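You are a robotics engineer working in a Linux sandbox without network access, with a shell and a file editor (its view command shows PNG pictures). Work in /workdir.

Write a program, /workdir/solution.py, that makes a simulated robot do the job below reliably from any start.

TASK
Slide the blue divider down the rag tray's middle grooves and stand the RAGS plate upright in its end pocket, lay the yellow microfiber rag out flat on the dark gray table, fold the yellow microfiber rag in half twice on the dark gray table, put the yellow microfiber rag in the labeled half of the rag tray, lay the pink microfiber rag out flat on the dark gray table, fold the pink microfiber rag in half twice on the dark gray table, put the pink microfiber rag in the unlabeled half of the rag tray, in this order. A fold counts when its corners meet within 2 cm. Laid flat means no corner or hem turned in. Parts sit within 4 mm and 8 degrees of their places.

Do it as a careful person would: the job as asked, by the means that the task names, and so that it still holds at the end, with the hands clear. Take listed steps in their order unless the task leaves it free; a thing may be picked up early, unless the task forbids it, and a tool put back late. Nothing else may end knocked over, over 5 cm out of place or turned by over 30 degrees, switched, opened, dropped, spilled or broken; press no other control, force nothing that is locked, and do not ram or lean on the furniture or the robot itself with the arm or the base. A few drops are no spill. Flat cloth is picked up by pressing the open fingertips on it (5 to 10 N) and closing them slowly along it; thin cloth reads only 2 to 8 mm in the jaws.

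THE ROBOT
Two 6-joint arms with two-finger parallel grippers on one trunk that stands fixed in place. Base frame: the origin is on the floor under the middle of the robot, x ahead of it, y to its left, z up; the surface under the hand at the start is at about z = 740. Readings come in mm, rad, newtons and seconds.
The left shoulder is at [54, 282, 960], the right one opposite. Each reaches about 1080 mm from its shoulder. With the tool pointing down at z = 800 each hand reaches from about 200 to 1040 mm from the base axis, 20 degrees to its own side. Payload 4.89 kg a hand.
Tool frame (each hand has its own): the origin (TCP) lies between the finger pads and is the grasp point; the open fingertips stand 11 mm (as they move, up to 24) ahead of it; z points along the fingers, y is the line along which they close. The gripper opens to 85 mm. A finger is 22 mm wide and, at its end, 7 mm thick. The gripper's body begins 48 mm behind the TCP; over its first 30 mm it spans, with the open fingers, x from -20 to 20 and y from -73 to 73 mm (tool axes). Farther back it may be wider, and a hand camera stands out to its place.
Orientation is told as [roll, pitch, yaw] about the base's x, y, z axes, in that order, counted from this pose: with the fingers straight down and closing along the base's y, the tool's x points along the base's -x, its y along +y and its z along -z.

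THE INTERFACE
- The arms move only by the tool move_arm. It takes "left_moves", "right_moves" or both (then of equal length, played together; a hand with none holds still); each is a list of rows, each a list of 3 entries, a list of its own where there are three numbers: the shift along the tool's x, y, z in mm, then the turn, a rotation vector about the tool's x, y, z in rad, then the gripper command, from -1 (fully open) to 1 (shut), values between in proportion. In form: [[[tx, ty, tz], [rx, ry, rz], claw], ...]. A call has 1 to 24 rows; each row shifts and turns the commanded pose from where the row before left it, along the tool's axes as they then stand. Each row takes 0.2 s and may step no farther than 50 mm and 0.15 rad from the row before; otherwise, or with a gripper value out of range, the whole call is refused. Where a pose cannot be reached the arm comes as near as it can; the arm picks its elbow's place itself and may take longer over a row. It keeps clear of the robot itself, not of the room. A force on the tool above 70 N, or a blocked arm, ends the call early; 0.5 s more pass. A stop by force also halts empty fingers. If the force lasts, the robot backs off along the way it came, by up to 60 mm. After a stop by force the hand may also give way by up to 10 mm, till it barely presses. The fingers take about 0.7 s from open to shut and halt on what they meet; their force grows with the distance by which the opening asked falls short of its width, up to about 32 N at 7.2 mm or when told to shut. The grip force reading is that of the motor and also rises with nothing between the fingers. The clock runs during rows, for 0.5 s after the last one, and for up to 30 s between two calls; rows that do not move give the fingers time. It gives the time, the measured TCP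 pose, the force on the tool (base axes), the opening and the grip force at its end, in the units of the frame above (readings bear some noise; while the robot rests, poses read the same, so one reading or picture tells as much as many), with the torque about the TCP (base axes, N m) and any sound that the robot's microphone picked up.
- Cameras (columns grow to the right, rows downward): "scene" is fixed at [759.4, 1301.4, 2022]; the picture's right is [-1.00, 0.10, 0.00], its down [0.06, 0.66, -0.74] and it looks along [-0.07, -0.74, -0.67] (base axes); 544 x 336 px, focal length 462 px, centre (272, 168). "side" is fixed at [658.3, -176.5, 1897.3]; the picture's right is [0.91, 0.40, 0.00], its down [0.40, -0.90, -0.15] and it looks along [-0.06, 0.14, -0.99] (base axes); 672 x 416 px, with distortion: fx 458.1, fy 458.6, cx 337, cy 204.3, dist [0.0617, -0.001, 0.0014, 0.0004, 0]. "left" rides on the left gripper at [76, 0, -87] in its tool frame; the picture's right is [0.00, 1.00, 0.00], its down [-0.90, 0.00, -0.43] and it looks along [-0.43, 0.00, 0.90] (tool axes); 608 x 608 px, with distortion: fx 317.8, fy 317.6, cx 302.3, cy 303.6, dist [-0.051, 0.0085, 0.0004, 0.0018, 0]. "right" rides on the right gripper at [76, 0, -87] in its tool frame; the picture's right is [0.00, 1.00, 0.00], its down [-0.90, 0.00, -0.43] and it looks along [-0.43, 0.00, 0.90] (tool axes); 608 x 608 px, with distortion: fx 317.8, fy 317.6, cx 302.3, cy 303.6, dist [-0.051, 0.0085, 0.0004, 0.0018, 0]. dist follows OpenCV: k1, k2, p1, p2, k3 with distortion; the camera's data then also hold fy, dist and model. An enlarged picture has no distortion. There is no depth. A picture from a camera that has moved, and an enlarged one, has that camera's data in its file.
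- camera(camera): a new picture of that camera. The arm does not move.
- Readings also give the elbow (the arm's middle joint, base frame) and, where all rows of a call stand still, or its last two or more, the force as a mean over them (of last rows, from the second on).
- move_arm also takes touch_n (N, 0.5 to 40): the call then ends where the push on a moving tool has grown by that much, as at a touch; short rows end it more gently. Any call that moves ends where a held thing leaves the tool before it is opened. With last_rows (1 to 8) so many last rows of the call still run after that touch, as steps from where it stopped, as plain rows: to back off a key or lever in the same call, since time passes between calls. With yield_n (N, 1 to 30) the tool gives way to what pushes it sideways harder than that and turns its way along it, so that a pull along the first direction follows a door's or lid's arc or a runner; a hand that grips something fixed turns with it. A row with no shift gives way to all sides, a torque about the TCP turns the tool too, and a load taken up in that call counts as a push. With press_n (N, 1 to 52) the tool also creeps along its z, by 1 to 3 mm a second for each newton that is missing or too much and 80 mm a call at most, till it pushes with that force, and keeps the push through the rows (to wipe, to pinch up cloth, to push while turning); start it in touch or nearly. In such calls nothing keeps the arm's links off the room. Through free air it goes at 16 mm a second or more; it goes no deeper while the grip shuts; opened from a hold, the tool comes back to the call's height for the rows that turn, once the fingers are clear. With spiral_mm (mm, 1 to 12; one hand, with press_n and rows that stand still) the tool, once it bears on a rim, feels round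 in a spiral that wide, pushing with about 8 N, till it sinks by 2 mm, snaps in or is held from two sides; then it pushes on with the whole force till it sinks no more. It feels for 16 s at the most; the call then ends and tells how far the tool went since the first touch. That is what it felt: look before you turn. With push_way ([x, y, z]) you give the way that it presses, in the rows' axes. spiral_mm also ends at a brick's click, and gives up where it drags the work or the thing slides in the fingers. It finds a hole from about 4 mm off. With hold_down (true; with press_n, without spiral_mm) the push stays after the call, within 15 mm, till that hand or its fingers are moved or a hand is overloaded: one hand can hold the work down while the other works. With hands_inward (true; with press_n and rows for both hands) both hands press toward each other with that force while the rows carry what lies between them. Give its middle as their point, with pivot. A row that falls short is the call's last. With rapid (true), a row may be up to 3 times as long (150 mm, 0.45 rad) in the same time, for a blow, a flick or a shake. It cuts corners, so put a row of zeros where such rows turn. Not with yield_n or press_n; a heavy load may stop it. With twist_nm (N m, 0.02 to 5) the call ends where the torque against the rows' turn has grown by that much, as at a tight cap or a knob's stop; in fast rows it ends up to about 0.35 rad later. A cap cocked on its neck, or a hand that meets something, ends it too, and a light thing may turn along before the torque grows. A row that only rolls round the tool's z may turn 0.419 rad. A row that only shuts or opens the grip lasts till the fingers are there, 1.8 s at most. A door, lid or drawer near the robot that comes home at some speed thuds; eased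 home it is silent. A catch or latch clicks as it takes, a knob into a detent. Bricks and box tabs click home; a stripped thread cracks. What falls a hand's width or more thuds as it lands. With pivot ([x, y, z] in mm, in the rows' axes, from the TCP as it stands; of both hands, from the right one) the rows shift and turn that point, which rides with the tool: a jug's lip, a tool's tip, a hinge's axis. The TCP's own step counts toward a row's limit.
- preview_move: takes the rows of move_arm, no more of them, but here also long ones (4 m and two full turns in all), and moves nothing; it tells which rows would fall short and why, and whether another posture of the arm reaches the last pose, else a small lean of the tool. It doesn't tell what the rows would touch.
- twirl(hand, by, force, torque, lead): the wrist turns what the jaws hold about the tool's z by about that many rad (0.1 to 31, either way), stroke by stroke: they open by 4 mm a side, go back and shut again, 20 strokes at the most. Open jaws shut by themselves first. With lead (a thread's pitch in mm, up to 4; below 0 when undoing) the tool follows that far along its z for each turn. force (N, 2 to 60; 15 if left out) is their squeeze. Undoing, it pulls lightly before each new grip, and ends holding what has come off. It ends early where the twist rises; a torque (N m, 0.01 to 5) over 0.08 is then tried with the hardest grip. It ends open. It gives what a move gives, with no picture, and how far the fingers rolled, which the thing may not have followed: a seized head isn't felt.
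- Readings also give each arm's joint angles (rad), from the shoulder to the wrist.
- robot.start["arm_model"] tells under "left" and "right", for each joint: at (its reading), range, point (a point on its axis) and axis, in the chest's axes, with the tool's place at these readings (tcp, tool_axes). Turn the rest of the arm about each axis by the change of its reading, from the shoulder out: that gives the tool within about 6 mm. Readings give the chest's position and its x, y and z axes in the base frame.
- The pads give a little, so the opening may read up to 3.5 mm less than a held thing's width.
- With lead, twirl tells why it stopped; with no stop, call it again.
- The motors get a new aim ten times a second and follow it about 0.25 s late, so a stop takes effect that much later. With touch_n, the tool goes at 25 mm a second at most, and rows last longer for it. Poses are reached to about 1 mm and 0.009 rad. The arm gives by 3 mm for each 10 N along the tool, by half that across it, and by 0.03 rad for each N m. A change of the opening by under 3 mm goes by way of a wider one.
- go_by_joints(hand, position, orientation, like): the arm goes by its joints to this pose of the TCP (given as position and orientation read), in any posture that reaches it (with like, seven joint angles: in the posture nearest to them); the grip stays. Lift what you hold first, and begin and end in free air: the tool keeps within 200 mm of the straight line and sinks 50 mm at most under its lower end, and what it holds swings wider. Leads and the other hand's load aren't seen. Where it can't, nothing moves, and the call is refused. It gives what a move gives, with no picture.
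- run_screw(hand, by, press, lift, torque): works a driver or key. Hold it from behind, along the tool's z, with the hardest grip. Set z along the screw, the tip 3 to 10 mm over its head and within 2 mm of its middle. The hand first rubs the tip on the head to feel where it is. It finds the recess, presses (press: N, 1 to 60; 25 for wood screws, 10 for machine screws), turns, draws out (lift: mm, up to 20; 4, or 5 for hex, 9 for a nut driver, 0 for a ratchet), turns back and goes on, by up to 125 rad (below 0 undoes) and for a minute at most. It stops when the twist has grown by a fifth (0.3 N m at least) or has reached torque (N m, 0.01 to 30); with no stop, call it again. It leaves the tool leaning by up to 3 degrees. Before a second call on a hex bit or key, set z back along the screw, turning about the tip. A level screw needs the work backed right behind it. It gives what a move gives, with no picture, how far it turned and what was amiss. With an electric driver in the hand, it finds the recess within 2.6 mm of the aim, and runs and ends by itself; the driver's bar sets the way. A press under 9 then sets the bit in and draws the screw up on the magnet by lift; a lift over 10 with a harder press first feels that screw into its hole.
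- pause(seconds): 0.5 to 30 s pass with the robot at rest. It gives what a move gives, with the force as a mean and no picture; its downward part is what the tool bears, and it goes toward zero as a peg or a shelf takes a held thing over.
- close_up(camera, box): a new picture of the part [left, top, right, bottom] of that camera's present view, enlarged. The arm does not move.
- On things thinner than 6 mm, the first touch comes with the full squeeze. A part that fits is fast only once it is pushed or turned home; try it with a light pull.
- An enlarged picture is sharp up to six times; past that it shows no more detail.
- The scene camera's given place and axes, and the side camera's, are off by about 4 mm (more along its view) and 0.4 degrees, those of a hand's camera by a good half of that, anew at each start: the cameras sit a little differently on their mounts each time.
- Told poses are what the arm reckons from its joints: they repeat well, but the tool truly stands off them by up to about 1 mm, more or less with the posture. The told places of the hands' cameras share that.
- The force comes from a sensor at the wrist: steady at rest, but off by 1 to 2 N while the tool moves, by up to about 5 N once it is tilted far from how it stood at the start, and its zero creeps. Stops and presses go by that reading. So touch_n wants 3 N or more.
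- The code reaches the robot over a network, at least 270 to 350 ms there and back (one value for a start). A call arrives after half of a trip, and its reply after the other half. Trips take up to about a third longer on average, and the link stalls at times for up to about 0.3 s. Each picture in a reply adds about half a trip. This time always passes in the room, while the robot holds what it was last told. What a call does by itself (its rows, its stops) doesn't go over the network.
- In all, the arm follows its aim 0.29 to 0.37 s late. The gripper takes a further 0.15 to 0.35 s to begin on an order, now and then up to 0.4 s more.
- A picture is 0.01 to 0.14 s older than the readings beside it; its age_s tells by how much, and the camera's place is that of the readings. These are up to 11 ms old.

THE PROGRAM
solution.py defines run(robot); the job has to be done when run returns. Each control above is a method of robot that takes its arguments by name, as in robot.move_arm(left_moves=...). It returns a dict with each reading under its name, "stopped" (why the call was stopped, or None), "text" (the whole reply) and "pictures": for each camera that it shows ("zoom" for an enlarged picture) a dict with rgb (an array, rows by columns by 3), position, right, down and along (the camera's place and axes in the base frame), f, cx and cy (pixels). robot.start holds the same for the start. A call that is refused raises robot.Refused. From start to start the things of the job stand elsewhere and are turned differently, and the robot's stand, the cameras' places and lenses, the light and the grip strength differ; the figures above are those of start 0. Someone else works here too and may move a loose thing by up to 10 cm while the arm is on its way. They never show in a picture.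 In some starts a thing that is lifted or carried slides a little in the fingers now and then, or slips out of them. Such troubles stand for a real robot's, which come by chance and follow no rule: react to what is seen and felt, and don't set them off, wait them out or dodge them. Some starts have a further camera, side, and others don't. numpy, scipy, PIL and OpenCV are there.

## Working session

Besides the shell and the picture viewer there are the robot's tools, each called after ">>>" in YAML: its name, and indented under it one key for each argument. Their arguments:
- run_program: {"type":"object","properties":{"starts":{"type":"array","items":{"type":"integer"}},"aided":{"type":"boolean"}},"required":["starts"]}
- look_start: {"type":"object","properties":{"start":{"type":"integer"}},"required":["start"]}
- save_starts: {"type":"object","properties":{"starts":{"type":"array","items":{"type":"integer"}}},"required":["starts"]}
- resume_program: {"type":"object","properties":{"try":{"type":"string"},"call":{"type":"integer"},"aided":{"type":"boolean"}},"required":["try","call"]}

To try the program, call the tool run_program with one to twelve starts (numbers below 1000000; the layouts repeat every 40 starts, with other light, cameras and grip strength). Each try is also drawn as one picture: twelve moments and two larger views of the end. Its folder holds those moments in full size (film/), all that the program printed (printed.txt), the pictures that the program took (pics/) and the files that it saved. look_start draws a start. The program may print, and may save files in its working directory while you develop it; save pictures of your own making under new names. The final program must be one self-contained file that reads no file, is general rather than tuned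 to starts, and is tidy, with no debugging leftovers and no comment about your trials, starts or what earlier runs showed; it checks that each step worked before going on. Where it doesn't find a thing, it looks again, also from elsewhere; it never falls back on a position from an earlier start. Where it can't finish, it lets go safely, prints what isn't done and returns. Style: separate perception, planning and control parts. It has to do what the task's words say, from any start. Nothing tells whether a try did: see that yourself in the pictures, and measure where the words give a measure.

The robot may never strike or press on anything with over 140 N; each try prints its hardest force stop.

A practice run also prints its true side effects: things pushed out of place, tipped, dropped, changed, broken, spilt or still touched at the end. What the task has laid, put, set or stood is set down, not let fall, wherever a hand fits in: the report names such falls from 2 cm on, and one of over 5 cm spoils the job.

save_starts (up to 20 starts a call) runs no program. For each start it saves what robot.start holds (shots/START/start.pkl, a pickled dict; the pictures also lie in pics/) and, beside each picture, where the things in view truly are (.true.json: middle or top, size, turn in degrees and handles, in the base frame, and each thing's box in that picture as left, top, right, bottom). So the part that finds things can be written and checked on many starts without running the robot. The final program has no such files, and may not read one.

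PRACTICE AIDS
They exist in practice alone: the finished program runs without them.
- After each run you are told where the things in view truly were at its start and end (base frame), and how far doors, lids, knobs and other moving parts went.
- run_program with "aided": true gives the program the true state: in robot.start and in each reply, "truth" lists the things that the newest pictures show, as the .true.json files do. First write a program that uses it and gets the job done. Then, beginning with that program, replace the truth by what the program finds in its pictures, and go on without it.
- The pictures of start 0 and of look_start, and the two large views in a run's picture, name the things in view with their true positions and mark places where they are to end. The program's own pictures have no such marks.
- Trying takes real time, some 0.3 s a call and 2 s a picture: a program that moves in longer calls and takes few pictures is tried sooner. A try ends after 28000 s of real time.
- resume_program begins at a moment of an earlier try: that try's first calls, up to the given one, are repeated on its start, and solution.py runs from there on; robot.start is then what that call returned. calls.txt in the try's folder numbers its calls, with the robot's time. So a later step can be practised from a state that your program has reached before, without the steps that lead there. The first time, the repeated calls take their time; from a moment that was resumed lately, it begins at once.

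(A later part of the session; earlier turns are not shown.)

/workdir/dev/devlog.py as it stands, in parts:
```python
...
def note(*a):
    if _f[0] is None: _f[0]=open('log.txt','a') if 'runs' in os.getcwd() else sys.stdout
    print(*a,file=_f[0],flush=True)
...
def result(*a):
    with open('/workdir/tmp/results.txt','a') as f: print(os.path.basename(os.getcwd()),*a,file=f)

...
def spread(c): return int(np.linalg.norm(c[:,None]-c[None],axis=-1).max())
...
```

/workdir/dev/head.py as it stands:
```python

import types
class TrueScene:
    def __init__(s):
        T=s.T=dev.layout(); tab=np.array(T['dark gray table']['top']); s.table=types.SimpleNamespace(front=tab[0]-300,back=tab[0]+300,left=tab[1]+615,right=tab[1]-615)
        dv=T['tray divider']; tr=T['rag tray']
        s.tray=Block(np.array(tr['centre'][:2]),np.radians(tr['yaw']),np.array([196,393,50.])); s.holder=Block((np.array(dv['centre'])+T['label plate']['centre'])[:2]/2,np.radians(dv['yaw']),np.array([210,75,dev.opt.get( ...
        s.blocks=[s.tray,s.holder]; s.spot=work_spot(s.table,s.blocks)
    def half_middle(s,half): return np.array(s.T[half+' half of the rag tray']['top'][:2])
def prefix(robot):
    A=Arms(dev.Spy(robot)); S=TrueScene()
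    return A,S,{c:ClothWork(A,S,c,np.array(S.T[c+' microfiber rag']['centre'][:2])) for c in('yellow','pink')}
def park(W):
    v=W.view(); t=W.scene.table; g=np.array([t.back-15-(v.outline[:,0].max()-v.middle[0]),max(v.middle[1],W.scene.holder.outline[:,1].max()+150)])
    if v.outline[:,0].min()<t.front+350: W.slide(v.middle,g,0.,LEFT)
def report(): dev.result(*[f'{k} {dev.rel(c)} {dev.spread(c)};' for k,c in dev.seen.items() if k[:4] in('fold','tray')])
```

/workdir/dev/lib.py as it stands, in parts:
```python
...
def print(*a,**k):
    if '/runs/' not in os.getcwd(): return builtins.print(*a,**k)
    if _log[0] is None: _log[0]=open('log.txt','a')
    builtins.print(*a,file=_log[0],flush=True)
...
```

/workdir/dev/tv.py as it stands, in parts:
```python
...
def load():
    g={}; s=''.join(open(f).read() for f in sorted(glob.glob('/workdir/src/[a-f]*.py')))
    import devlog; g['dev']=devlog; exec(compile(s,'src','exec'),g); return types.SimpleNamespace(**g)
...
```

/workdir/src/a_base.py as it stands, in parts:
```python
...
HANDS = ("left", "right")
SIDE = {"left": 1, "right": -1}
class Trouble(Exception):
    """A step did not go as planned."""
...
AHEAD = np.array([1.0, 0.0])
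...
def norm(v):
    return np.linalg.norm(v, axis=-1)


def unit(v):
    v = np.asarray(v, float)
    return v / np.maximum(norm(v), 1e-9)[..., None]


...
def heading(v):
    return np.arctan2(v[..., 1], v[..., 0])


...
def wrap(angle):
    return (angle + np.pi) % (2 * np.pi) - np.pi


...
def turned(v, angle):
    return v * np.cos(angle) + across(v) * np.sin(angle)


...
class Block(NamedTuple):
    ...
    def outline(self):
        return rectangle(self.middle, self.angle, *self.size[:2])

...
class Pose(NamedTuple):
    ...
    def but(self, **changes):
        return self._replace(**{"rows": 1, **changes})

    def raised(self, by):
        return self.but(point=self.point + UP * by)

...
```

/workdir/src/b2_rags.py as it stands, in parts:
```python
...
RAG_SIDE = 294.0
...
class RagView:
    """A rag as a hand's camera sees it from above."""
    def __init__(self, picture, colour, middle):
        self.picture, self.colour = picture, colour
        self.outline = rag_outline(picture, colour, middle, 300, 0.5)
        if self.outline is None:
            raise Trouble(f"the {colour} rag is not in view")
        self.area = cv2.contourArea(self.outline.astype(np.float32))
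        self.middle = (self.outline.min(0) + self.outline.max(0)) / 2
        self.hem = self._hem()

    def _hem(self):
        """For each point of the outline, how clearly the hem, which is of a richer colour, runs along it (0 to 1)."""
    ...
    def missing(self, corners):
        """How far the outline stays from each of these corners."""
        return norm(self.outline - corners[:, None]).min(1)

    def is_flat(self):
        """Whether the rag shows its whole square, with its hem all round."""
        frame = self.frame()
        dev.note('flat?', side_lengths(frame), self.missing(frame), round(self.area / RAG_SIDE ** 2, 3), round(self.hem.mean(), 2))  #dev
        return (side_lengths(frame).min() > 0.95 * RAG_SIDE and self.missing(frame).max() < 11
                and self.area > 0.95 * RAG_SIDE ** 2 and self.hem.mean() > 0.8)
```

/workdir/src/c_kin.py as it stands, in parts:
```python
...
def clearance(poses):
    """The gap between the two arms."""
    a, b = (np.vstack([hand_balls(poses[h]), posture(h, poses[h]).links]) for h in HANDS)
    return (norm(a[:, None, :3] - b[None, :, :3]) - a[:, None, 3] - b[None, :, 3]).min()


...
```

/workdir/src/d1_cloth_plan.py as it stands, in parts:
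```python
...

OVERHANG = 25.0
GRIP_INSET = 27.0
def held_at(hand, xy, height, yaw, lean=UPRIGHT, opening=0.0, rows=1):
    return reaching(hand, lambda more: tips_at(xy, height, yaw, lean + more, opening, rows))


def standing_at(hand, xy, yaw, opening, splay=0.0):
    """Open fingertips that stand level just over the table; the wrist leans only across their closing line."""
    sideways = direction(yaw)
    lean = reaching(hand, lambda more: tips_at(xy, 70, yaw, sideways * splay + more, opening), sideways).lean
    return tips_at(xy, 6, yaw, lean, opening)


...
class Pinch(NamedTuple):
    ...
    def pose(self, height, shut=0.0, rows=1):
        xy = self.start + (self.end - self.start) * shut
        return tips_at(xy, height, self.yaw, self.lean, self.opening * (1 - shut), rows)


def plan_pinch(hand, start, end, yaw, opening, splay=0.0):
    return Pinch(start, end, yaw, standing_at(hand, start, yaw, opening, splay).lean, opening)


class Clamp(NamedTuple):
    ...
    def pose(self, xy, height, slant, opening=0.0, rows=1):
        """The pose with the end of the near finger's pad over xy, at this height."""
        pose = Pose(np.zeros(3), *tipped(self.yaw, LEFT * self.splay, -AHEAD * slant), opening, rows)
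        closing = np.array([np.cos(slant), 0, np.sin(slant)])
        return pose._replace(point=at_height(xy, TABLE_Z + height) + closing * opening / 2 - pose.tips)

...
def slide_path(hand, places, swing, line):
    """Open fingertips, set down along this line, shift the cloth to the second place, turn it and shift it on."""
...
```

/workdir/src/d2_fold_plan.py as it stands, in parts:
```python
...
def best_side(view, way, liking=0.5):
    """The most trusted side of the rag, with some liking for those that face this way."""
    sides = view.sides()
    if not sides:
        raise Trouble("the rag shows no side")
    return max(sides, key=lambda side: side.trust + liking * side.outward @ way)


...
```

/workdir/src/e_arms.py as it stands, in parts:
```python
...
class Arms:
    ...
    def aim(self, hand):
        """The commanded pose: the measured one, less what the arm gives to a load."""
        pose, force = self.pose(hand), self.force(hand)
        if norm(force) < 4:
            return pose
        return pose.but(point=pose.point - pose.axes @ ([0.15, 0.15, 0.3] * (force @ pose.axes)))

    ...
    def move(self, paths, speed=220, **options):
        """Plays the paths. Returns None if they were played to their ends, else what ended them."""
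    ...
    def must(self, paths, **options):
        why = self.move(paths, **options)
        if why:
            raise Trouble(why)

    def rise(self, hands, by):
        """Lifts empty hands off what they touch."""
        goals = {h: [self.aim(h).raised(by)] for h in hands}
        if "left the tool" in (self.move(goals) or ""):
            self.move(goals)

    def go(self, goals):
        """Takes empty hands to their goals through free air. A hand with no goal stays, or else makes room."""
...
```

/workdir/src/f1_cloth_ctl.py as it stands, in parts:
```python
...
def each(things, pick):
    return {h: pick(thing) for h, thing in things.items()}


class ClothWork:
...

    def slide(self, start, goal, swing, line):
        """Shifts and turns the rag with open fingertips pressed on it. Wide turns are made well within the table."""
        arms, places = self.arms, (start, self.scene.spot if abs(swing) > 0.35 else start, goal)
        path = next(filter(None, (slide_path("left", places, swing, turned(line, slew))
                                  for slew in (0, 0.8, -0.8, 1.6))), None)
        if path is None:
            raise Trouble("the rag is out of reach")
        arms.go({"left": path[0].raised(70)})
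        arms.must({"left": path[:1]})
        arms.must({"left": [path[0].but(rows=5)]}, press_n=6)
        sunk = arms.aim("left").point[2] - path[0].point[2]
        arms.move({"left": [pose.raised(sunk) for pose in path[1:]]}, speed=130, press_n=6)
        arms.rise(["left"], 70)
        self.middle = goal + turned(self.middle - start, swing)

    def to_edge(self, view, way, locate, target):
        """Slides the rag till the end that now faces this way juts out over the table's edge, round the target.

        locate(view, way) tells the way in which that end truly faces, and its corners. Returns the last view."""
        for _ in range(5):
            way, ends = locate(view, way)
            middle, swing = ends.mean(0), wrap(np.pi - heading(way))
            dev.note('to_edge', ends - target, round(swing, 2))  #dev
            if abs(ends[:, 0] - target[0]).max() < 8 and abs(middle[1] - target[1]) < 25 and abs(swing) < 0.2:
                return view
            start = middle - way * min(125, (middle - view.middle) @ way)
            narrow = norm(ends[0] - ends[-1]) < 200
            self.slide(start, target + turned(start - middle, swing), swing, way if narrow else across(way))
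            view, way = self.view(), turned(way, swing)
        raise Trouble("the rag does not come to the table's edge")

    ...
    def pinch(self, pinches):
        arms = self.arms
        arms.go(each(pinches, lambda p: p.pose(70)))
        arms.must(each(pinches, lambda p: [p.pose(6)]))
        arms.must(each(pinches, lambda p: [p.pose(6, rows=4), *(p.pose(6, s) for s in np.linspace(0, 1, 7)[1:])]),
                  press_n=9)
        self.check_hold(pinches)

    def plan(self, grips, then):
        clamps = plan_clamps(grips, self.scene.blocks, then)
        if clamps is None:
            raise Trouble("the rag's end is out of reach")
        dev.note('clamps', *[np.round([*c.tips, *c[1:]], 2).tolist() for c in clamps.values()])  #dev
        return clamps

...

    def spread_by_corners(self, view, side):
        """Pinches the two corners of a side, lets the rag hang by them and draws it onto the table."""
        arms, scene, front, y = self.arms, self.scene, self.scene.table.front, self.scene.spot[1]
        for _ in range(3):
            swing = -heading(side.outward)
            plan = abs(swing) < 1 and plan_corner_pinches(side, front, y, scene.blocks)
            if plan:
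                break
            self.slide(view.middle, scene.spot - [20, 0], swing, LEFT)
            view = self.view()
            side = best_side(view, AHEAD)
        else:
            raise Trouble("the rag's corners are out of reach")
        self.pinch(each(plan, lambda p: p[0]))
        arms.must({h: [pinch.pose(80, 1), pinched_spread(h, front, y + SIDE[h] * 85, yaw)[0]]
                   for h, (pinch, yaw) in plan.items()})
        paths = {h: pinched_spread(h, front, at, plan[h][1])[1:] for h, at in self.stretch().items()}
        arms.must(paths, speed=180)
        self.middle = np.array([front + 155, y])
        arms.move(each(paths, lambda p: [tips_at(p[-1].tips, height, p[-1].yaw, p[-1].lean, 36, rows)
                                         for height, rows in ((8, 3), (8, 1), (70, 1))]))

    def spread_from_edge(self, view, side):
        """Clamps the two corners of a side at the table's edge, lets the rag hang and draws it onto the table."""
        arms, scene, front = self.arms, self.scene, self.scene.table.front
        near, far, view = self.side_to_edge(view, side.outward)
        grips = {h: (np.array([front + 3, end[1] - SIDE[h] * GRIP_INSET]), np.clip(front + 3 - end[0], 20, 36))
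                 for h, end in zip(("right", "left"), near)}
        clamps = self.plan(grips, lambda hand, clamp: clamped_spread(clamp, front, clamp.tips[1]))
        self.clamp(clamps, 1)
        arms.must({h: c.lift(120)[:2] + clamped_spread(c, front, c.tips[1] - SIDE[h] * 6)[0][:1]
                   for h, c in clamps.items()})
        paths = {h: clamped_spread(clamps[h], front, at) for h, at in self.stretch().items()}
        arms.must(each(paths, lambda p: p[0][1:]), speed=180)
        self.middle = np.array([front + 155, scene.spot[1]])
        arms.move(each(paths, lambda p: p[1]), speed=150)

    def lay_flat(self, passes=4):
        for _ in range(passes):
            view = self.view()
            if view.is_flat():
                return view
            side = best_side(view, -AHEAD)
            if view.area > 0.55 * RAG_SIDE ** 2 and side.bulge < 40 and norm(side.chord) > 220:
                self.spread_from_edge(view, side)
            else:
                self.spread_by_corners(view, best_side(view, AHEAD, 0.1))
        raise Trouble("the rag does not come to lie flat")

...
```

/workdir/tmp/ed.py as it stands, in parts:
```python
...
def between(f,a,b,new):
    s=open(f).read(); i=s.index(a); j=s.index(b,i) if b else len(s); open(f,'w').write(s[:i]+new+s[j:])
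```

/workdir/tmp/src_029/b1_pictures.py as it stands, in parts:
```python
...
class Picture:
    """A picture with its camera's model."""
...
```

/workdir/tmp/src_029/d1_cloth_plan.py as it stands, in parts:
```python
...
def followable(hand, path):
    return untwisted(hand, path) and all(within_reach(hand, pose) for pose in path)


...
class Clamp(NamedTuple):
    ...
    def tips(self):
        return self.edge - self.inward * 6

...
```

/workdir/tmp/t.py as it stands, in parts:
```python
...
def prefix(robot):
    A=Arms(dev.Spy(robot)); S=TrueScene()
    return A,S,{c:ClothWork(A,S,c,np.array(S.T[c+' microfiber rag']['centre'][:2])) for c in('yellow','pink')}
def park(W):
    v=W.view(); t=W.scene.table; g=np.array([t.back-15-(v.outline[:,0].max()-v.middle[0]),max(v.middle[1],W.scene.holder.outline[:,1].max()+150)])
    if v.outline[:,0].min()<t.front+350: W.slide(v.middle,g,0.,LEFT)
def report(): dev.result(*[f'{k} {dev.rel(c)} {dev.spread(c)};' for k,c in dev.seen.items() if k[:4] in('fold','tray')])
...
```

View /workdir/v/a.png

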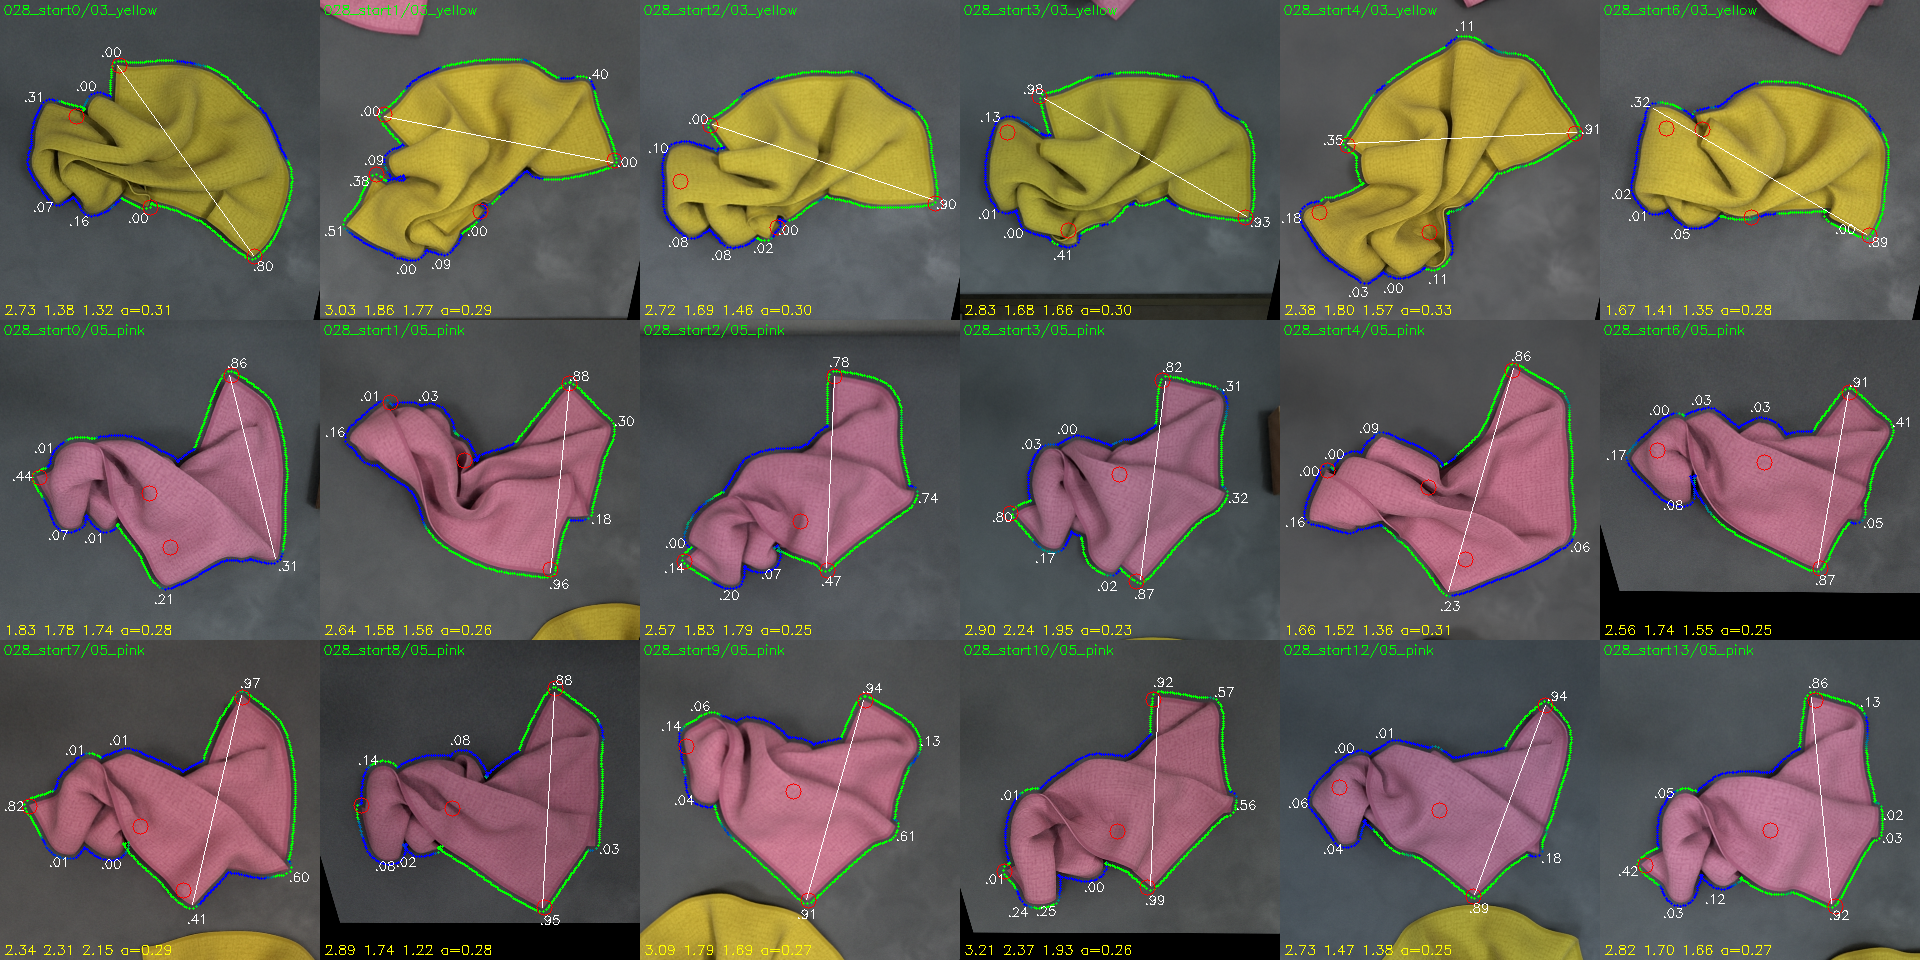

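```bash
cd /workdir; cp -r src tmp/src_034; python3 - <<'EOF'
import sys; sys.path.insert(0,'tmp'); from ed import *
sub('src/d1_cloth_plan.py','OVERHANG = 25.0','OVERHANG = 22.0')
open('src/d1_cloth_plan.py','a').write('''

def plan_draw(side, x, y, blocks):
    """Paths on which a fingertip on each corner of the side draws it straight, to face the robot at this x."""
    span = min(RAG_SIDE, len(side.points) + 25 * (side.first.trust + side.second.trust)) - 10
    options = []
    for hand, corner, inward in zip(HANDS, (side.first, side.second), side.inward):
        square = unit([1, -SIDE[hand]])
        twist, offset = wrap(heading(square) - heading(inward)), np.array([36.0, -SIDE[hand] * 24])
        start, goal = corner.point + turned(offset, -twist), np.array([x, y + SIDE[hand] * span / 2]) + offset
        paths = [[standing_at(hand, start + (goal - start) * [share, share ** 0.5], yaw - twist * (1 - share ** 0.5), 0)
                  for share in (0, 0.1, 0.4, 1)] for yaw in (0, -SIDE[hand] * np.pi / 2, SIDE[hand] * np.pi / 2)]
        options.append([path for path in paths if followable(hand, path, blocks)])
    for pair in itertools.product(*options):
        if all(clearance(dict(zip(HANDS, poses))) > 12 for poses in zip(*pair)):
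            return dict(zip(HANDS, pair))
    return None
''')
between('src/f1_cloth_ctl.py','    def slide(self','    def to_edge','''    def rub(self, paths, speed=130):
        """Sets fingertips on the rag and moves it along with them."""
        arms = self.arms
        arms.go(each(paths, lambda p: p[0].raised(70)))
        arms.must(each(paths, lambda p: p[:1]))
        arms.must(each(paths, lambda p: [p[0].but(rows=5)]), press_n=6)
        sunk = {h: arms.aim(h).point[2] - path[0].point[2] for h, path in paths.items()}
        arms.move({h: [pose.raised(sunk[h]) for pose in path[1:]] for h, path in paths.items()}, speed=speed, press_n=6)
        arms.rise(paths, 70)

    def slide(self, start, goal, swing, line):
        """Shifts and turns the rag with open fingertips pressed on it. Wide turns are made well within the table."""
        places = start, self.scene.spot if abs(swing) > 0.35 else start, goal
        path = next(filter(None, (slide_path("left", places, swing, turned(line, slew))
                                  for slew in (0, 0.8, -0.8, 1.6))), None)
        if path is None:
            raise Trouble("the rag is out of reach")
        self.rub({"left": path})
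        self.middle = goal + turned(self.middle - start, swing)

    def draw_to_edge(self, view):
        """Draws the rag's best side straight and out over the table's edge. Returns where its corners then are."""
        scene, front, y = self.scene, self.scene.table.front, self.scene.spot[1]
        for attempt in range(6):
            side = best_side(view, -AHEAD, 0.3 + 0.3 * attempt)
            swing, middle = wrap(np.pi - heading(side.outward)), side.first.point + side.chord / 2
            ready = side.bulge < 25 and abs(swing) < 0.3 and norm(middle - [front + 30, y]) < 90
            paths = abs(swing) < 0.7 and plan_draw(side, front - OVERHANG if ready else front + 30, y, scene.blocks)
            dev.note('draw', round(side.trust, 2), len(side.points), side.chord, round(side.bulge), round(swing, 2), ready, bool(paths))  #dev
            if paths:
                self.rub(paths, 100)
                self.middle = view.middle + [front + 30, y] - middle
                if ready:
                    return {h: np.array([front - OVERHANG, path[-1].tips[1] + SIDE[h] * 24]) for h, path in paths.items()}
            else:
                self.slide(view.centroid, scene.spot + [40, 0], swing, side.outward)
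            view = self.view()
        raise Trouble("the rag's side does not come to the table's edge")

''')
sub('src/b2_rags.py','''        self.hem = self._hem()''','''        moments = cv2.moments(self.outline.astype(np.float32))
        self.centroid = np.array([moments["m10"], moments["m01"]]) / moments["m00"]
        self.hem = self._hem()''')
between('src/f1_cloth_ctl.py','    def spread_by_corners(self','        clamps = self.plan(grips, lambda hand, clamp: clamped_spread','''    def spread(self, view):
        """Clamps the two corners of a side at the table's edge, lets the rag hang and draws it onto the table."""
        arms, scene, front = self.arms, self.scene, self.scene.table.front
        grips = {h: (np.array([front + 3, end[1] - SIDE[h] * GRIP_INSET]), OVERHANG + 3)
                 for h, end in self.draw_to_edge(view).items()}
        self.view()  #dev
''')
between('src/f1_cloth_ctl.py','            side = best_side(view, -AHEAD)\n            if view.area','        raise Trouble("the rag does not come to lie flat")','            self.spread(view)\n')
sub('src/f1_cloth_ctl.py','if abs(ends[:, 0] - target[0]).max() < 8 and','if abs(middle[0] - target[0]) < 5 and np.ptp(ends[:, 0]) < 18 and')
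sub('src/b2_rags.py','self.missing(frame).max() < 11','self.missing(frame).max() < 8')
EOF
cat >> dev/head.py <<'EOF'
def away(W):
    v=W.view(); A=W.arms; p=plan_pinch('left',v.centroid,v.centroid,0.,80); W.pinch({'left':p}); t=W.scene.table
    A.must({'left':[p.pose(260,1),held_at('left',[t.front+150,t.left+230],260,0.)]}); A.move({'left':[held_at('left',[t.front+150,t.left+230],200,0.,opening=85,rows=5)]})
EOF
cat > dev/t_b.py <<'EOF'
def run(robot):
    A,S,WW=prefix(robot); W=WW['pink' if dev.var%2 else 'yellow']
    try:
        park(WW['pink'])
        if dev.var%2: away(WW['yellow'])
        v=W.view(); W.spread(v); v=W.view(); v.is_flat()
    except Trouble as e: dev.note('TROUBLE',e); dev.result('TROUBLE',e)
    report()
EOF
cat dev/head.py dev/t_b.py > tmp/t.py; python3 build.py tmp/t.py; : > tmp/results.txt; cat > tmp/dr.py <<'EOF'
import sys; sys.path.insert(0,'/workdir/dev'); from tv import *
globals().update(vars(L))
pic,tr=pickle.load(open('runs/034_start0/03_run_Y.pkl','rb')); v=RagView(Picture(pic),'yellow',np.array([560,100.]))
s=best_side(v,-AHEAD,1); print(s.first,s.second,s.outward,s.inward)
p=plan_draw(s,378,100,())
for h in p: print(h,[(q.tips.round(),round(q.yaw,2)) for q in p[h]])
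EOF
python3 tmp/dr.py
```

```text
1094 lines
Corner(index=np.int64(542), point=array([411.5, 260.9]), trust=np.float64(0.9784515254174789)) Corner(index=np.int64(839), point=array([420.4, -35. ]), trust=np.float64(0.8801145212386403)) [-1. -0.] (array([ 0.7, -0.7]), array([0.7, 0.7]))
left [(array([447., 236., 746.]), np.float64(-0.02)), (array([444., 230., 746.]), np.float64(-0.01)), (array([434., 225., 746.]), np.float64(-0.01)), (array([414., 218., 746.]), np.float64(0.0))]
right [(array([457., -12., 746.]), np.float64(-0.02)), (array([453., -14., 746.]), np.float64(-0.01)), (array([440., -16., 746.]), np.float64(-0.01)), (array([414., -18., 746.]), np.float64(0.0))]
```

>>> run_program:
  starts: [0,1,2,3,4,6,40,41,42,43,44,46]
  aided: true

```text
start 0: the program ran to its end; ended at 92 s after 47 calls; force stops 0; side effects: none; picture: runs/036_start0/film.png
truly, at the start (base frame, mm): rag tray middle [617.0, -273.0, 765.0], turned -9.0 degrees; tray divider middle [838.0, 7.0, 775.0], turned -99.0 degrees; label plate middle [794.0, 13.0, 775.0], turned -99.0 degrees; yellow microfiber rag middle [556.0, 321.0, 761.0], its own corners [[596.0, 382.0, 741.0], [510.0, 313.0, 748.0], [464.0, 215.0, 741.0], [642.0, 342.0, 744.0]], 31% lying open; dark gray table top [700.0, -5.0, 740.0], turned -90.0 degrees; labeled half of the rag tray top [602.0, -363.0, 743.0], turned -9.0 degrees; pink microfiber rag middle [807.0, 263.0, 764.0], its own corners [[825.0, 380.0, 741.0], [810.0, 277.0, 741.0], [911.0, 203.0, 761.0], [759.0, 257.0, 741.0]], 27% lying open; unlabeled half of the rag tray top [634.0, -174.0, 743.0], turned -9.0 degrees; divider holder middle [816.0, 10.0, 754.0], turned -99.0 degrees
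truly, at the end (base frame, mm): rag tray middle [617.0, -273.0, 765.0], turned -9.0 degrees; tray divider middle [838.0, 7.0, 775.0], turned -99.0 degrees; label plate middle [794.0, 13.0, 775.0], turned -99.0 degrees; yellow microfiber rag middle [574.0, 111.0, 741.0], its own corners [[429.0, -39.0, 741.0], [426.0, 250.0, 741.0], [721.0, 262.0, 741.0], [725.0, -32.0, 741.0]], 99% lying open; dark gray table top [700.0, -5.0, 740.0], turned -90.0 degrees; labeled half of the rag tray top [602.0, -363.0, 743.0], turned -9.0 degrees; pink microfiber rag middle [869.0, 263.0, 755.0], its own corners [[895.0, 393.0, 741.0], [873.0, 274.0, 741.0], [971.0, 190.0, 741.0], [765.0, 245.0, 741.0]], 30% lying open; unlabeled half of the rag tray top [634.0, -174.0, 743.0], turned -9.0 degrees; divider holder middle [816.0, 10.0, 754.0], turned -99.0 degrees

start 1: the program ran to its end; ended at 101 s after 61 calls; force stops 0; side effects: none; picture: runs/036_start1/film.png
truly, at the start (base frame, mm): rag tray middle [753.0, -412.0, 765.0], turned -83.0 degrees; tray divider middle [877.0, -129.0, 775.0], turned -71.0 degrees; label plate middle [836.0, -143.0, 775.0], turned -71.0 degrees; yellow microfiber rag middle [533.0, 157.0, 759.0], its own corners [[533.0, 233.0, 741.0], [498.0, 135.0, 743.0], [546.0, 9.0, 741.0], [589.0, 225.0, 743.0]], 30% lying open; dark gray table top [700.0, -105.0, 740.0], turned -90.0 degrees; labeled half of the rag tray top [662.0, -423.0, 743.0], turned -83.0 degrees; pink microfiber rag middle [757.0, 266.0, 761.0], its own corners [[822.0, 342.0, 741.0], [768.0, 272.0, 741.0], [840.0, 173.0, 741.0], [665.0, 192.0, 745.0]], 26% lying open; unlabeled half of the rag tray top [853.0, -400.0, 743.0], turned -83.0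 degrees
truly, at the end (base frame, mm): rag tray middle [753.0, -412.0, 765.0], turned -83.0 degrees; tray divider middle [877.0, -129.0, 775.0], turned -71.0 degrees; label plate middle [836.0, -143.0, 775.0], turned -71.0 degrees; yellow microfiber rag middle [643.0, 31.0, 750.0], its own corners [[672.0, -55.0, 741.0], [693.0, 52.0, 741.0], [547.0, 152.0, 741.0], [562.0, -51.0, 743.0]], 31% lying open; dark gray table top [700.0, -105.0, 740.0], turned -90.0 degrees; labeled half of the rag tray top [662.0, -423.0, 743.0], turned -83.0 degrees; pink microfiber rag middle [903.0, 266.0, 754.0], its own corners [[961.0, 346.0, 741.0], [922.0, 262.0, 741.0], [944.0, 136.0, 741.0], [802.0, 192.0, 746.0]], 27% lying open; unlabeled half of the rag tray top [853.0, -400.0, 743.0], turned -83.0 degrees; divider holder middle [857.0, -136.0, 754.0], turned -71.0 degrees

start 2: the program ran to its end; ended at 27 s after 13 calls; force stops 0; side effects: none; picture: runs/036_start2/film.png
truly, at the start (base frame, mm): rag tray middle [715.0, -385.0, 765.0], turned -33.0 degrees; tray divider middle [869.0, -21.0, 775.0], turned -83.0 degrees; label plate middle [825.0, -26.0, 775.0], turned -83.0 degrees; yellow microfiber rag middle [539.0, 327.0, 760.0], its own corners [[536.0, 416.0, 741.0], [493.0, 324.0, 741.0], [516.0, 176.0, 741.0], [589.0, 387.0, 742.0]], 30% lying open; dark gray table top [700.0, -5.0, 740.0], turned -90.0 degrees; labeled half of the rag tray top [665.0, -462.0, 743.0], turned -33.0 degrees; pink microfiber rag middle [835.0, 343.0, 762.0], its own corners [[784.0, 451.0, 741.0], [821.0, 342.0, 741.0], [956.0, 310.0, 745.0], [775.0, 317.0, 741.0]], 24% lying open; unlabeled half of the rag tray top [769.0, -300.0, 743.0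], turned -33.0 degrees
truly, at the end (base frame, mm): rag tray middle [715.0, -385.0, 765.0], turned -33.0 degrees; tray divider middle [869.0, -21.0, 775.0], turned -83.0 degrees; label plate middle [825.0, -26.0, 775.0], turned -83.0 degrees; yellow microfiber rag middle [648.0, 27.0, 753.0], its own corners [[760.0, -43.0, 743.0], [691.0, 37.0, 741.0], [585.0, 162.0, 741.0], [602.0, -56.0, 742.0]], 31% lying open; dark gray table top [700.0, -5.0, 740.0], turned -90.0 degrees; labeled half of the rag tray top [665.0, -462.0, 743.0], turned -33.0 degrees; pink microfiber rag middle [835.0, 343.0, 762.0], its own corners [[784.0, 451.0, 741.0], [821.0, 342.0, 741.0], [956.0, 310.0, 745.0], [775.0, 317.0, 741.0]], 24% lying open; unlabeled half of the rag tray top [769.0, -300.0, 743.0], turned -33.0 degrees; divider holder middle [847.0, -24.0, 754.0], turned -83.0 degrees

start 3: the program ran to its end; ended at 110 s after 61 calls; force stops 0; side effects: none; picture: runs/036_start3/film.png
truly, at the start (base frame, mm): rag tray middle [766.0, -413.0, 765.0], turned 83.0 degrees; tray divider middle [908.0, -7.0, 775.0], turned -86.0 degrees; label plate middle [864.0, -10.0, 775.0], turned -86.0 degrees; yellow microfiber rag middle [617.0, 240.0, 758.0], its own corners [[654.0, 318.0, 741.0], [562.0, 261.0, 741.0], [574.0, 95.0, 741.0], [688.0, 288.0, 741.0]], 31% lying open; dark gray table top [800.0, -55.0, 740.0], turned -90.0 degrees; labeled half of the rag tray top [856.0, -424.0, 743.0], turned 83.0 degrees; pink microfiber rag middle [847.0, 234.0, 764.0], its own corners [[825.0, 339.0, 741.0], [861.0, 236.0, 741.0], [950.0, 196.0, 741.0], [761.0, 220.0, 741.0]], 23% lying open; unlabeled half of the rag tray top [666.0, -400.0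, 743.0], turned 83.0 degrees; divider holder middle [886.0, -8.0, 754.0], turned -86.0 degrees
truly, at the end (base frame, mm): rag tray middle [766.0, -413.0, 765.0], turned 83.0 degrees; tray divider middle [908.0, -7.0, 775.0], turned -86.0 degrees; label plate middle [864.0, -10.0, 775.0], turned -86.0 degrees; yellow microfiber rag middle [726.0, 231.0, 750.0], its own corners [[751.0, 99.0, 744.0], [787.0, 222.0, 741.0], [643.0, 369.0, 741.0], [659.0, 168.0, 741.0]], 30% lying open; dark gray table top [800.0, -55.0, 740.0], turned -90.0 degrees; labeled half of the rag tray top [856.0, -424.0, 743.0], turned 83.0 degrees; pink microfiber rag middle [978.0, 245.0, 755.0], its own corners [[934.0, 368.0, 741.0], [973.0, 250.0, 741.0], [1081.0, 203.0, 741.0], [880.0, 215.0, 742.0]], 28% lying open; unlabeled half of the rag tray top [666.0, -400.0, 743.0], turned 83.0 degrees; divider holder middle [886.0, -8.0, 754.0], turned -86.0 degrees

start 4: the program ran to its end; ended at 89 s after 47 calls; force stops 0; side effects: none; picture: runs/036_start4/film.png
truly, at the start (base frame, mm): rag tray middle [746.0, -334.0, 765.0], turned 108.0 degrees; tray divider middle [850.0, -38.0, 775.0], turned -55.0 degrees; label plate middle [814.0, -63.0, 775.0], turned -55.0 degrees; yellow microfiber rag middle [589.0, 303.0, 757.0], its own corners [[563.0, 397.0, 741.0], [544.0, 294.0, 741.0], [637.0, 156.0, 741.0], [626.0, 370.0, 743.0]], 33% lying open; dark gray table top [750.0, -5.0, 740.0], turned -90.0 degrees; labeled half of the rag tray top [833.0, -306.0, 743.0], turned 108.0 degrees; pink microfiber rag middle [841.0, 272.0, 763.0], its own corners [[866.0, 374.0, 741.0], [850.0, 279.0, 741.0], [960.0, 200.0, 741.0], [782.0, 244.0,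 741.0]], 29% lying open; unlabeled half of the rag tray top [651.0, -366.0, 743.0], turned 108.0 degrees; divider holder middle [832.0, -50.0, 754.0], turned -55.0 degrees
truly, at the end (base frame, mm): rag tray middle [746.0, -334.0, 765.0], turned 108.0 degrees; tray divider middle [850.0, -38.0, 775.0], turned -55.0 degrees; label plate middle [814.0, -63.0, 775.0], turned -55.0 degrees; yellow microfiber rag middle [625.0, 202.0, 741.0], its own corners [[479.0, 50.0, 741.0], [491.0, 328.0, 759.0], [771.0, 354.0, 741.0], [776.0, 59.0, 741.0]], 99% lying open; dark gray table top [750.0, -5.0, 740.0], turned -90.0 degrees; labeled half of the rag tray top [833.0, -306.0, 743.0], turned 108.0 degrees; pink microfiber rag middle [905.0, 275.0, 755.0], its own corners [[947.0, 374.0, 741.0], [921.0, 280.0, 741.0], [1019.0, 177.0, 741.0], [796.0, 241.0, 743.0]], 35% lying open; unlabeled half of the rag tray top [651.0, -366.0, 743.0], turned 108.0 degrees; divider holder middle [832.0, -50.0, 754.0], turned -55.0 degrees

start 6: the program ran to its end; ended at 100 s after 62 calls; force stops 0; side effects: none; picture: runs/036_start6/film.png
truly, at the start (base frame, mm): rag tray middle [792.0, -442.0, 765.0], turned -18.0 degrees; tray divider middle [850.0, -96.0, 775.0], turned -122.0 degrees; label plate middle [813.0, -73.0, 775.0], turned -122.0 degrees; yellow microfiber rag middle [725.0, 274.0, 767.0], its own corners [[769.0, 344.0, 741.0], [685.0, 264.0, 746.0], [668.0, 153.0, 741.0], [768.0, 310.0, 741.0]], 26% lying open; dark gray table top [850.0, -55.0, 740.0], turned -90.0 degrees; labeled half of the rag tray top [764.0, -529.0, 743.0], turned -18.0 degrees; pink microfiber rag middle [923.0, 236.0, 764.0], its own corners [[948.0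, 333.0, 741.0], [936.0, 232.0, 741.0], [1002.0, 152.0, 741.0], [837.0, 180.0, 743.0]], 23% lying open; unlabeled half of the rag tray top [822.0, -346.0, 743.0], turned -18.0 degrees; divider holder middle [832.0, -84.0, 754.0], turned -122.0 degrees
truly, at the end (base frame, mm): rag tray middle [792.0, -442.0, 765.0], turned -18.0 degrees; tray divider middle [850.0, -96.0, 775.0], turned -122.0 degrees; label plate middle [813.0, -73.0, 775.0], turned -122.0 degrees; yellow microfiber rag middle [781.0, 184.0, 750.0], its own corners [[850.0, 64.0, 742.0], [818.0, 197.0, 741.0], [698.0, 314.0, 741.0], [710.0, 120.0, 741.0]], 29% lying open; dark gray table top [850.0, -55.0, 740.0], turned -90.0 degrees; labeled half of the rag tray top [764.0, -529.0, 743.0], turned -18.0 degrees; pink microfiber rag middle [1045.0, 240.0, 754.0], its own corners [[1058.0, 341.0, 741.0], [1060.0, 234.0, 741.0], [1119.0, 146.0, 741.0], [954.0, 185.0, 742.0]], 25% lying open; unlabeled half of the rag tray top [822.0, -346.0, 743.0], turned -18.0 degrees; divider holder middle [832.0, -84.0, 754.0], turned -122.0 degrees

start 40: the program ran to its end; ended at 111 s after 55 calls; force stops 0; side effects: none; picture: runs/036_start40/film.png
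truly, at the start (base frame, mm): rag tray middle [617.0, -273.0, 765.0], turned -9.0 degrees; tray divider middle [838.0, 7.0, 775.0], turned -99.0 degrees; label plate middle [794.0, 13.0, 775.0], turned -99.0 degrees; yellow microfiber rag middle [556.0, 321.0, 761.0], its own corners [[596.0, 382.0, 741.0], [510.0, 313.0, 748.0], [464.0, 215.0, 741.0], [642.0, 342.0, 744.0]], 31% lying open; dark gray table top [700.0, -5.0, 740.0], turned -90.0 degrees; labeled half of the rag tray top [602.0, -363.0, 743.0], turned -9.0 degrees; pink microfiber rag middle [807.0, 263.0, 764.0], its own corners [[825.0, 380.0, 741.0], [810.0, 277.0, 741.0], [911.0, 203.0, 761.0], [759.0, 257.0, 741.0]], 27% lying open; unlabeled half of the rag tray top [634.0, -174.0, 743.0], turned -9.0 degrees
truly, at the end (base frame, mm): rag tray middle [617.0, -273.0, 765.0], turned -9.0 degrees; tray divider middle [838.0, 7.0, 775.0], turned -99.0 degrees; label plate middle [794.0, 13.0, 775.0], turned -99.0 degrees; yellow microfiber rag middle [555.0, 829.0, 763.0], its own corners [[543.0, 871.0, 741.0], [476.0, 799.0, 744.0], [537.0, 756.0, 741.0], [651.0, 836.0, 741.0]], 23% lying open; dark gray table top [700.0, -5.0, 740.0], turned -90.0 degrees; labeled half of the rag tray top [602.0, -363.0, 743.0], turned -9.0 degrees; pink microfiber rag middle [580.0, 116.0, 741.0], its own corners [[429.0, 260.0, 741.0], [440.0, -32.0, 741.0], [735.0, -28.0, 741.0], [724.0, 263.0, 741.0]], 100% lying open; unlabeled half of the rag tray top [634.0, -174.0, 743.0], turned -9.0 degrees; divider holder middle [816.0, 10.0, 754.0], turned -99.0 degrees

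start 41: the program ran to its end; ended at 115 s after 54 calls; force stops 0; side effects: none; picture: runs/036_start41/film.png
truly, at the start (base frame, mm): rag tray middle [753.0, -412.0, 765.0], turned -83.0 degrees; tray divider middle [877.0, -129.0, 775.0], turned -71.0 degrees; label plate middle [836.0, -143.0, 775.0], turned -71.0 degrees; yellow microfiber rag middle [533.0, 157.0, 759.0], its own corners [[533.0, 233.0, 741.0], [498.0, 135.0, 743.0], [546.0, 9.0, 741.0], [589.0, 225.0, 743.0]], 30% lying open; dark gray table top [700.0, -105.0, 740.0], turned -90.0 degrees; labeled half of the rag tray top [662.0, -423.0, 743.0], turned -83.0 degrees; pink microfiber rag middle [757.0, 266.0, 761.0], its own corners [[822.0, 342.0, 741.0], [768.0, 272.0, 741.0], [840.0, 173.0, 741.0], [665.0, 192.0, 745.0]], 26% lying open; unlabeled half of the rag tray top [853.0, -400.0, 743.0], turned -83.0 degrees; divider holder middle [857.0, -136.0, 754.0], turned -71.0 degrees
truly, at the end (base frame, mm): rag tray middle [753.0, -412.0, 765.0], turned -83.0 degrees; tray divider middle [877.0, -129.0, 775.0], turned -71.0 degrees; label plate middle [836.0, -143.0, 775.0], turned -71.0 degrees; yellow microfiber rag middle [551.0, 745.0, 759.0], its own corners [[524.0, 778.0, 741.0], [485.0, 697.0, 741.0], [667.0, 706.0, 741.0], [659.0, 778.0, 741.0]], 25% lying open; dark gray table top [700.0, -105.0, 740.0], turned -90.0 degrees; labeled half of the rag tray top [662.0, -423.0, 743.0], turned -83.0 degrees; pink microfiber rag middle [573.0, 40.0, 741.0], its own corners [[720.0, 191.0, 741.0], [425.0, 182.0, 741.0], [427.0, -110.0, 741.0], [723.0, -102.0, 741.0]], 99% lying open; unlabeled half of the rag tray top [853.0, -400.0, 743.0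], turned -83.0 degrees; divider holder middle [857.0, -136.0, 754.0], turned -71.0 degrees

start 42: the program ran to its end; ended at 43 s after 19 calls; force stops 0; side effects: pink rag is still touched; picture: runs/036_start42/film.png
truly, at the start (base frame, mm): rag tray middle [715.0, -385.0, 765.0], turned -33.0 degrees; tray divider middle [869.0, -21.0, 775.0], turned -83.0 degrees; label plate middle [825.0, -26.0, 775.0], turned -83.0 degrees; yellow microfiber rag middle [539.0, 327.0, 760.0], its own corners [[536.0, 416.0, 741.0], [493.0, 324.0, 741.0], [516.0, 176.0, 741.0], [589.0, 387.0, 742.0]], 30% lying open; dark gray table top [700.0, -5.0, 740.0], turned -90.0 degrees; labeled half of the rag tray top [665.0, -462.0, 743.0], turned -33.0 degrees; pink microfiber rag middle [835.0, 343.0, 762.0], its own corners [[784.0, 451.0, 741.0], [821.0, 342.0, 741.0], [956.0, 310.0, 745.0], [775.0, 317.0, 741.0]], 24% lying open; unlabeled half of the rag tray top [769.0, -300.0, 743.0], turned -33.0 degrees
truly, at the end (base frame, mm): rag tray middle [715.0, -385.0, 765.0], turned -33.0 degrees; tray divider middle [869.0, -21.0, 775.0], turned -83.0 degrees; label plate middle [825.0, -26.0, 775.0], turned -83.0 degrees; yellow microfiber rag middle [545.0, 845.0, 759.0], its own corners [[515.0, 921.0, 742.0], [538.0, 826.0, 741.0], [580.0, 755.0, 741.0], [635.0, 883.0, 741.0]], 25% lying open; dark gray table top [700.0, -5.0, 740.0], turned -90.0 degrees; labeled half of the rag tray top [665.0, -462.0, 743.0], turned -33.0 degrees; pink microfiber rag middle [613.0, 102.0, 753.0], its own corners [[564.0, 224.0, 741.0], [600.0, 103.0, 741.0], [730.0, 68.0, 749.0], [538.0, 54.0, 746.0]], 26% lying open; unlabeled half of the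 rag tray top [769.0, -300.0, 743.0], turned -33.0 degrees; divider holder middle [847.0, -24.0, 754.0], turned -83.0 degrees

start 43: the program ran to its end; ended at 131 s after 69 calls; force stops 0; side effects: none; picture: runs/036_start43/film.png
truly, at the start (base frame, mm): rag tray middle [766.0, -413.0, 765.0], turned 83.0 degrees; tray divider middle [908.0, -7.0, 775.0], turned -86.0 degrees; label plate middle [864.0, -10.0, 775.0], turned -86.0 degrees; yellow microfiber rag middle [617.0, 240.0, 758.0], its own corners [[654.0, 318.0, 741.0], [562.0, 261.0, 741.0], [574.0, 95.0, 741.0], [688.0, 288.0, 741.0]], 31% lying open; dark gray table top [800.0, -55.0, 740.0], turned -90.0 degrees; labeled half of the rag tray top [856.0, -424.0, 743.0], turned 83.0 degrees; pink microfiber rag middle [847.0, 234.0, 764.0], its own corners [[825.0, 339.0, 741.0], [861.0, 236.0, 741.0], [950.0, 196.0, 741.0], [761.0, 220.0, 741.0]], 23% lying open; unlabeled half of the rag tray top [666.0, -400.0, 743.0], turned 83.0 degrees; divider holder middle [886.0, -8.0, 754.0], turned -86.0 degrees
truly, at the end (base frame, mm): rag tray middle [766.0, -413.0, 765.0], turned 83.0 degrees; tray divider middle [908.0, -7.0, 775.0], turned -86.0 degrees; label plate middle [864.0, -10.0, 775.0], turned -86.0 degrees; yellow microfiber rag middle [676.0, 800.0, 759.0], its own corners [[653.0, 828.0, 741.0], [660.0, 771.0, 741.0], [713.0, 727.0, 741.0], [732.0, 794.0, 741.0]], 23% lying open; dark gray table top [800.0, -55.0, 740.0], turned -90.0 degrees; labeled half of the rag tray top [856.0, -424.0, 743.0], turned 83.0 degrees; pink microfiber rag middle [724.0, 228.0, 754.0], its own corners [[849.0, 270.0, 741.0], [728.0, 229.0, 741.0], [676.0,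 123.0, 741.0], [676.0, 332.0, 743.0]], 30% lying open; unlabeled half of the rag tray top [666.0, -400.0, 743.0], turned 83.0 degrees; divider holder middle [886.0, -8.0, 754.0], turned -86.0 degrees

start 44: the program ran to its end; ended at 140 s after 72 calls; force stops 0; side effects: none; picture: runs/036_start44/film.png
truly, at the start (base frame, mm): rag tray middle [746.0, -334.0, 765.0], turned 108.0 degrees; tray divider middle [850.0, -38.0, 775.0], turned -55.0 degrees; label plate middle [814.0, -63.0, 775.0], turned -55.0 degrees; yellow microfiber rag middle [589.0, 303.0, 757.0], its own corners [[563.0, 397.0, 741.0], [544.0, 294.0, 741.0], [637.0, 156.0, 741.0], [626.0, 370.0, 743.0]], 33% lying open; dark gray table top [750.0, -5.0, 740.0], turned -90.0 degrees; labeled half of the rag tray top [833.0, -306.0, 743.0], turned 108.0 degrees; pink microfiber rag middle [841.0, 272.0, 763.0], its own corners [[866.0, 374.0, 741.0], [850.0, 279.0, 741.0], [960.0, 200.0, 741.0], [782.0, 244.0, 741.0]], 29% lying open; unlabeled half of the rag tray top [651.0, -366.0, 743.0], turned 108.0 degrees; divider holder middle [832.0, -50.0, 754.0], turned -55.0 degrees
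truly, at the end (base frame, mm): rag tray middle [746.0, -334.0, 765.0], turned 108.0 degrees; tray divider middle [850.0, -38.0, 775.0], turned -55.0 degrees; label plate middle [814.0, -63.0, 775.0], turned -55.0 degrees; yellow microfiber rag middle [606.0, 846.0, 760.0], its own corners [[547.0, 892.0, 741.0], [572.0, 855.0, 742.0], [636.0, 806.0, 741.0], [679.0, 906.0, 743.0]], 24% lying open; dark gray table top [750.0, -5.0, 740.0], turned -90.0 degrees; labeled half of the rag tray top [833.0, -306.0, 743.0], turned 108.0 degrees; pink microfiber rag middle [624.0, 205.0, 741.0], its own corners [[479.0, 53.0, 741.0], [775.0, 62.0, 741.0], [771.0, 355.0, 741.0], [490.0, 331.0, 756.0]], 98% lying open; unlabeled half of the rag tray top [651.0, -366.0, 743.0], turned 108.0 degrees; divider holder middle [832.0, -50.0, 754.0], turned -55.0 degrees

start 46: the program ran to its end; ended at 150 s after 76 calls; force stops 0; side effects: none; picture: runs/036_start46/film.png
truly, at the start (base frame, mm): rag tray middle [792.0, -442.0, 765.0], turned -18.0 degrees; tray divider middle [850.0, -96.0, 775.0], turned -122.0 degrees; label plate middle [813.0, -73.0, 775.0], turned -122.0 degrees; yellow microfiber rag middle [725.0, 274.0, 767.0], its own corners [[769.0, 344.0, 741.0], [685.0, 264.0, 746.0], [668.0, 153.0, 741.0], [768.0, 310.0, 741.0]], 26% lying open; dark gray table top [850.0, -55.0, 740.0], turned -90.0 degrees; labeled half of the rag tray top [764.0, -529.0, 743.0], turned -18.0 degrees; pink microfiber rag middle [923.0, 236.0, 764.0], its own corners [[948.0, 333.0, 741.0], [936.0, 232.0, 741.0], [1002.0, 152.0, 741.0], [837.0, 180.0, 743.0]], 23% lying open; unlabeled half of the rag tray top [822.0, -346.0, 743.0], turned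 -18.0 degrees; divider holder middle [832.0, -84.0, 754.0], turned -122.0 degrees
truly, at the end (base frame, mm): rag tray middle [792.0, -442.0, 765.0], turned -18.0 degrees; tray divider middle [850.0, -96.0, 775.0], turned -122.0 degrees; label plate middle [813.0, -73.0, 775.0], turned -122.0 degrees; yellow microfiber rag middle [699.0, 778.0, 760.0], its own corners [[664.0, 807.0, 741.0], [646.0, 777.0, 741.0], [700.0, 762.0, 741.0], [822.0, 773.0, 741.0]], 23% lying open; dark gray table top [850.0, -55.0, 740.0], turned -90.0 degrees; labeled half of the rag tray top [764.0, -529.0, 743.0], turned -18.0 degrees; pink microfiber rag middle [726.0, 190.0, 742.0], its own corners [[577.0, 334.0, 741.0], [584.0, 45.0, 741.0], [878.0, 45.0, 741.0], [871.0, 337.0, 741.0]], 98% lying open; unlabeled half of the rag tray top [822.0, -346.0, 743.0], turned -18.0 degrees; divider holder middle [832.0, -84.0, 754.0], turned -122.0 degrees
```

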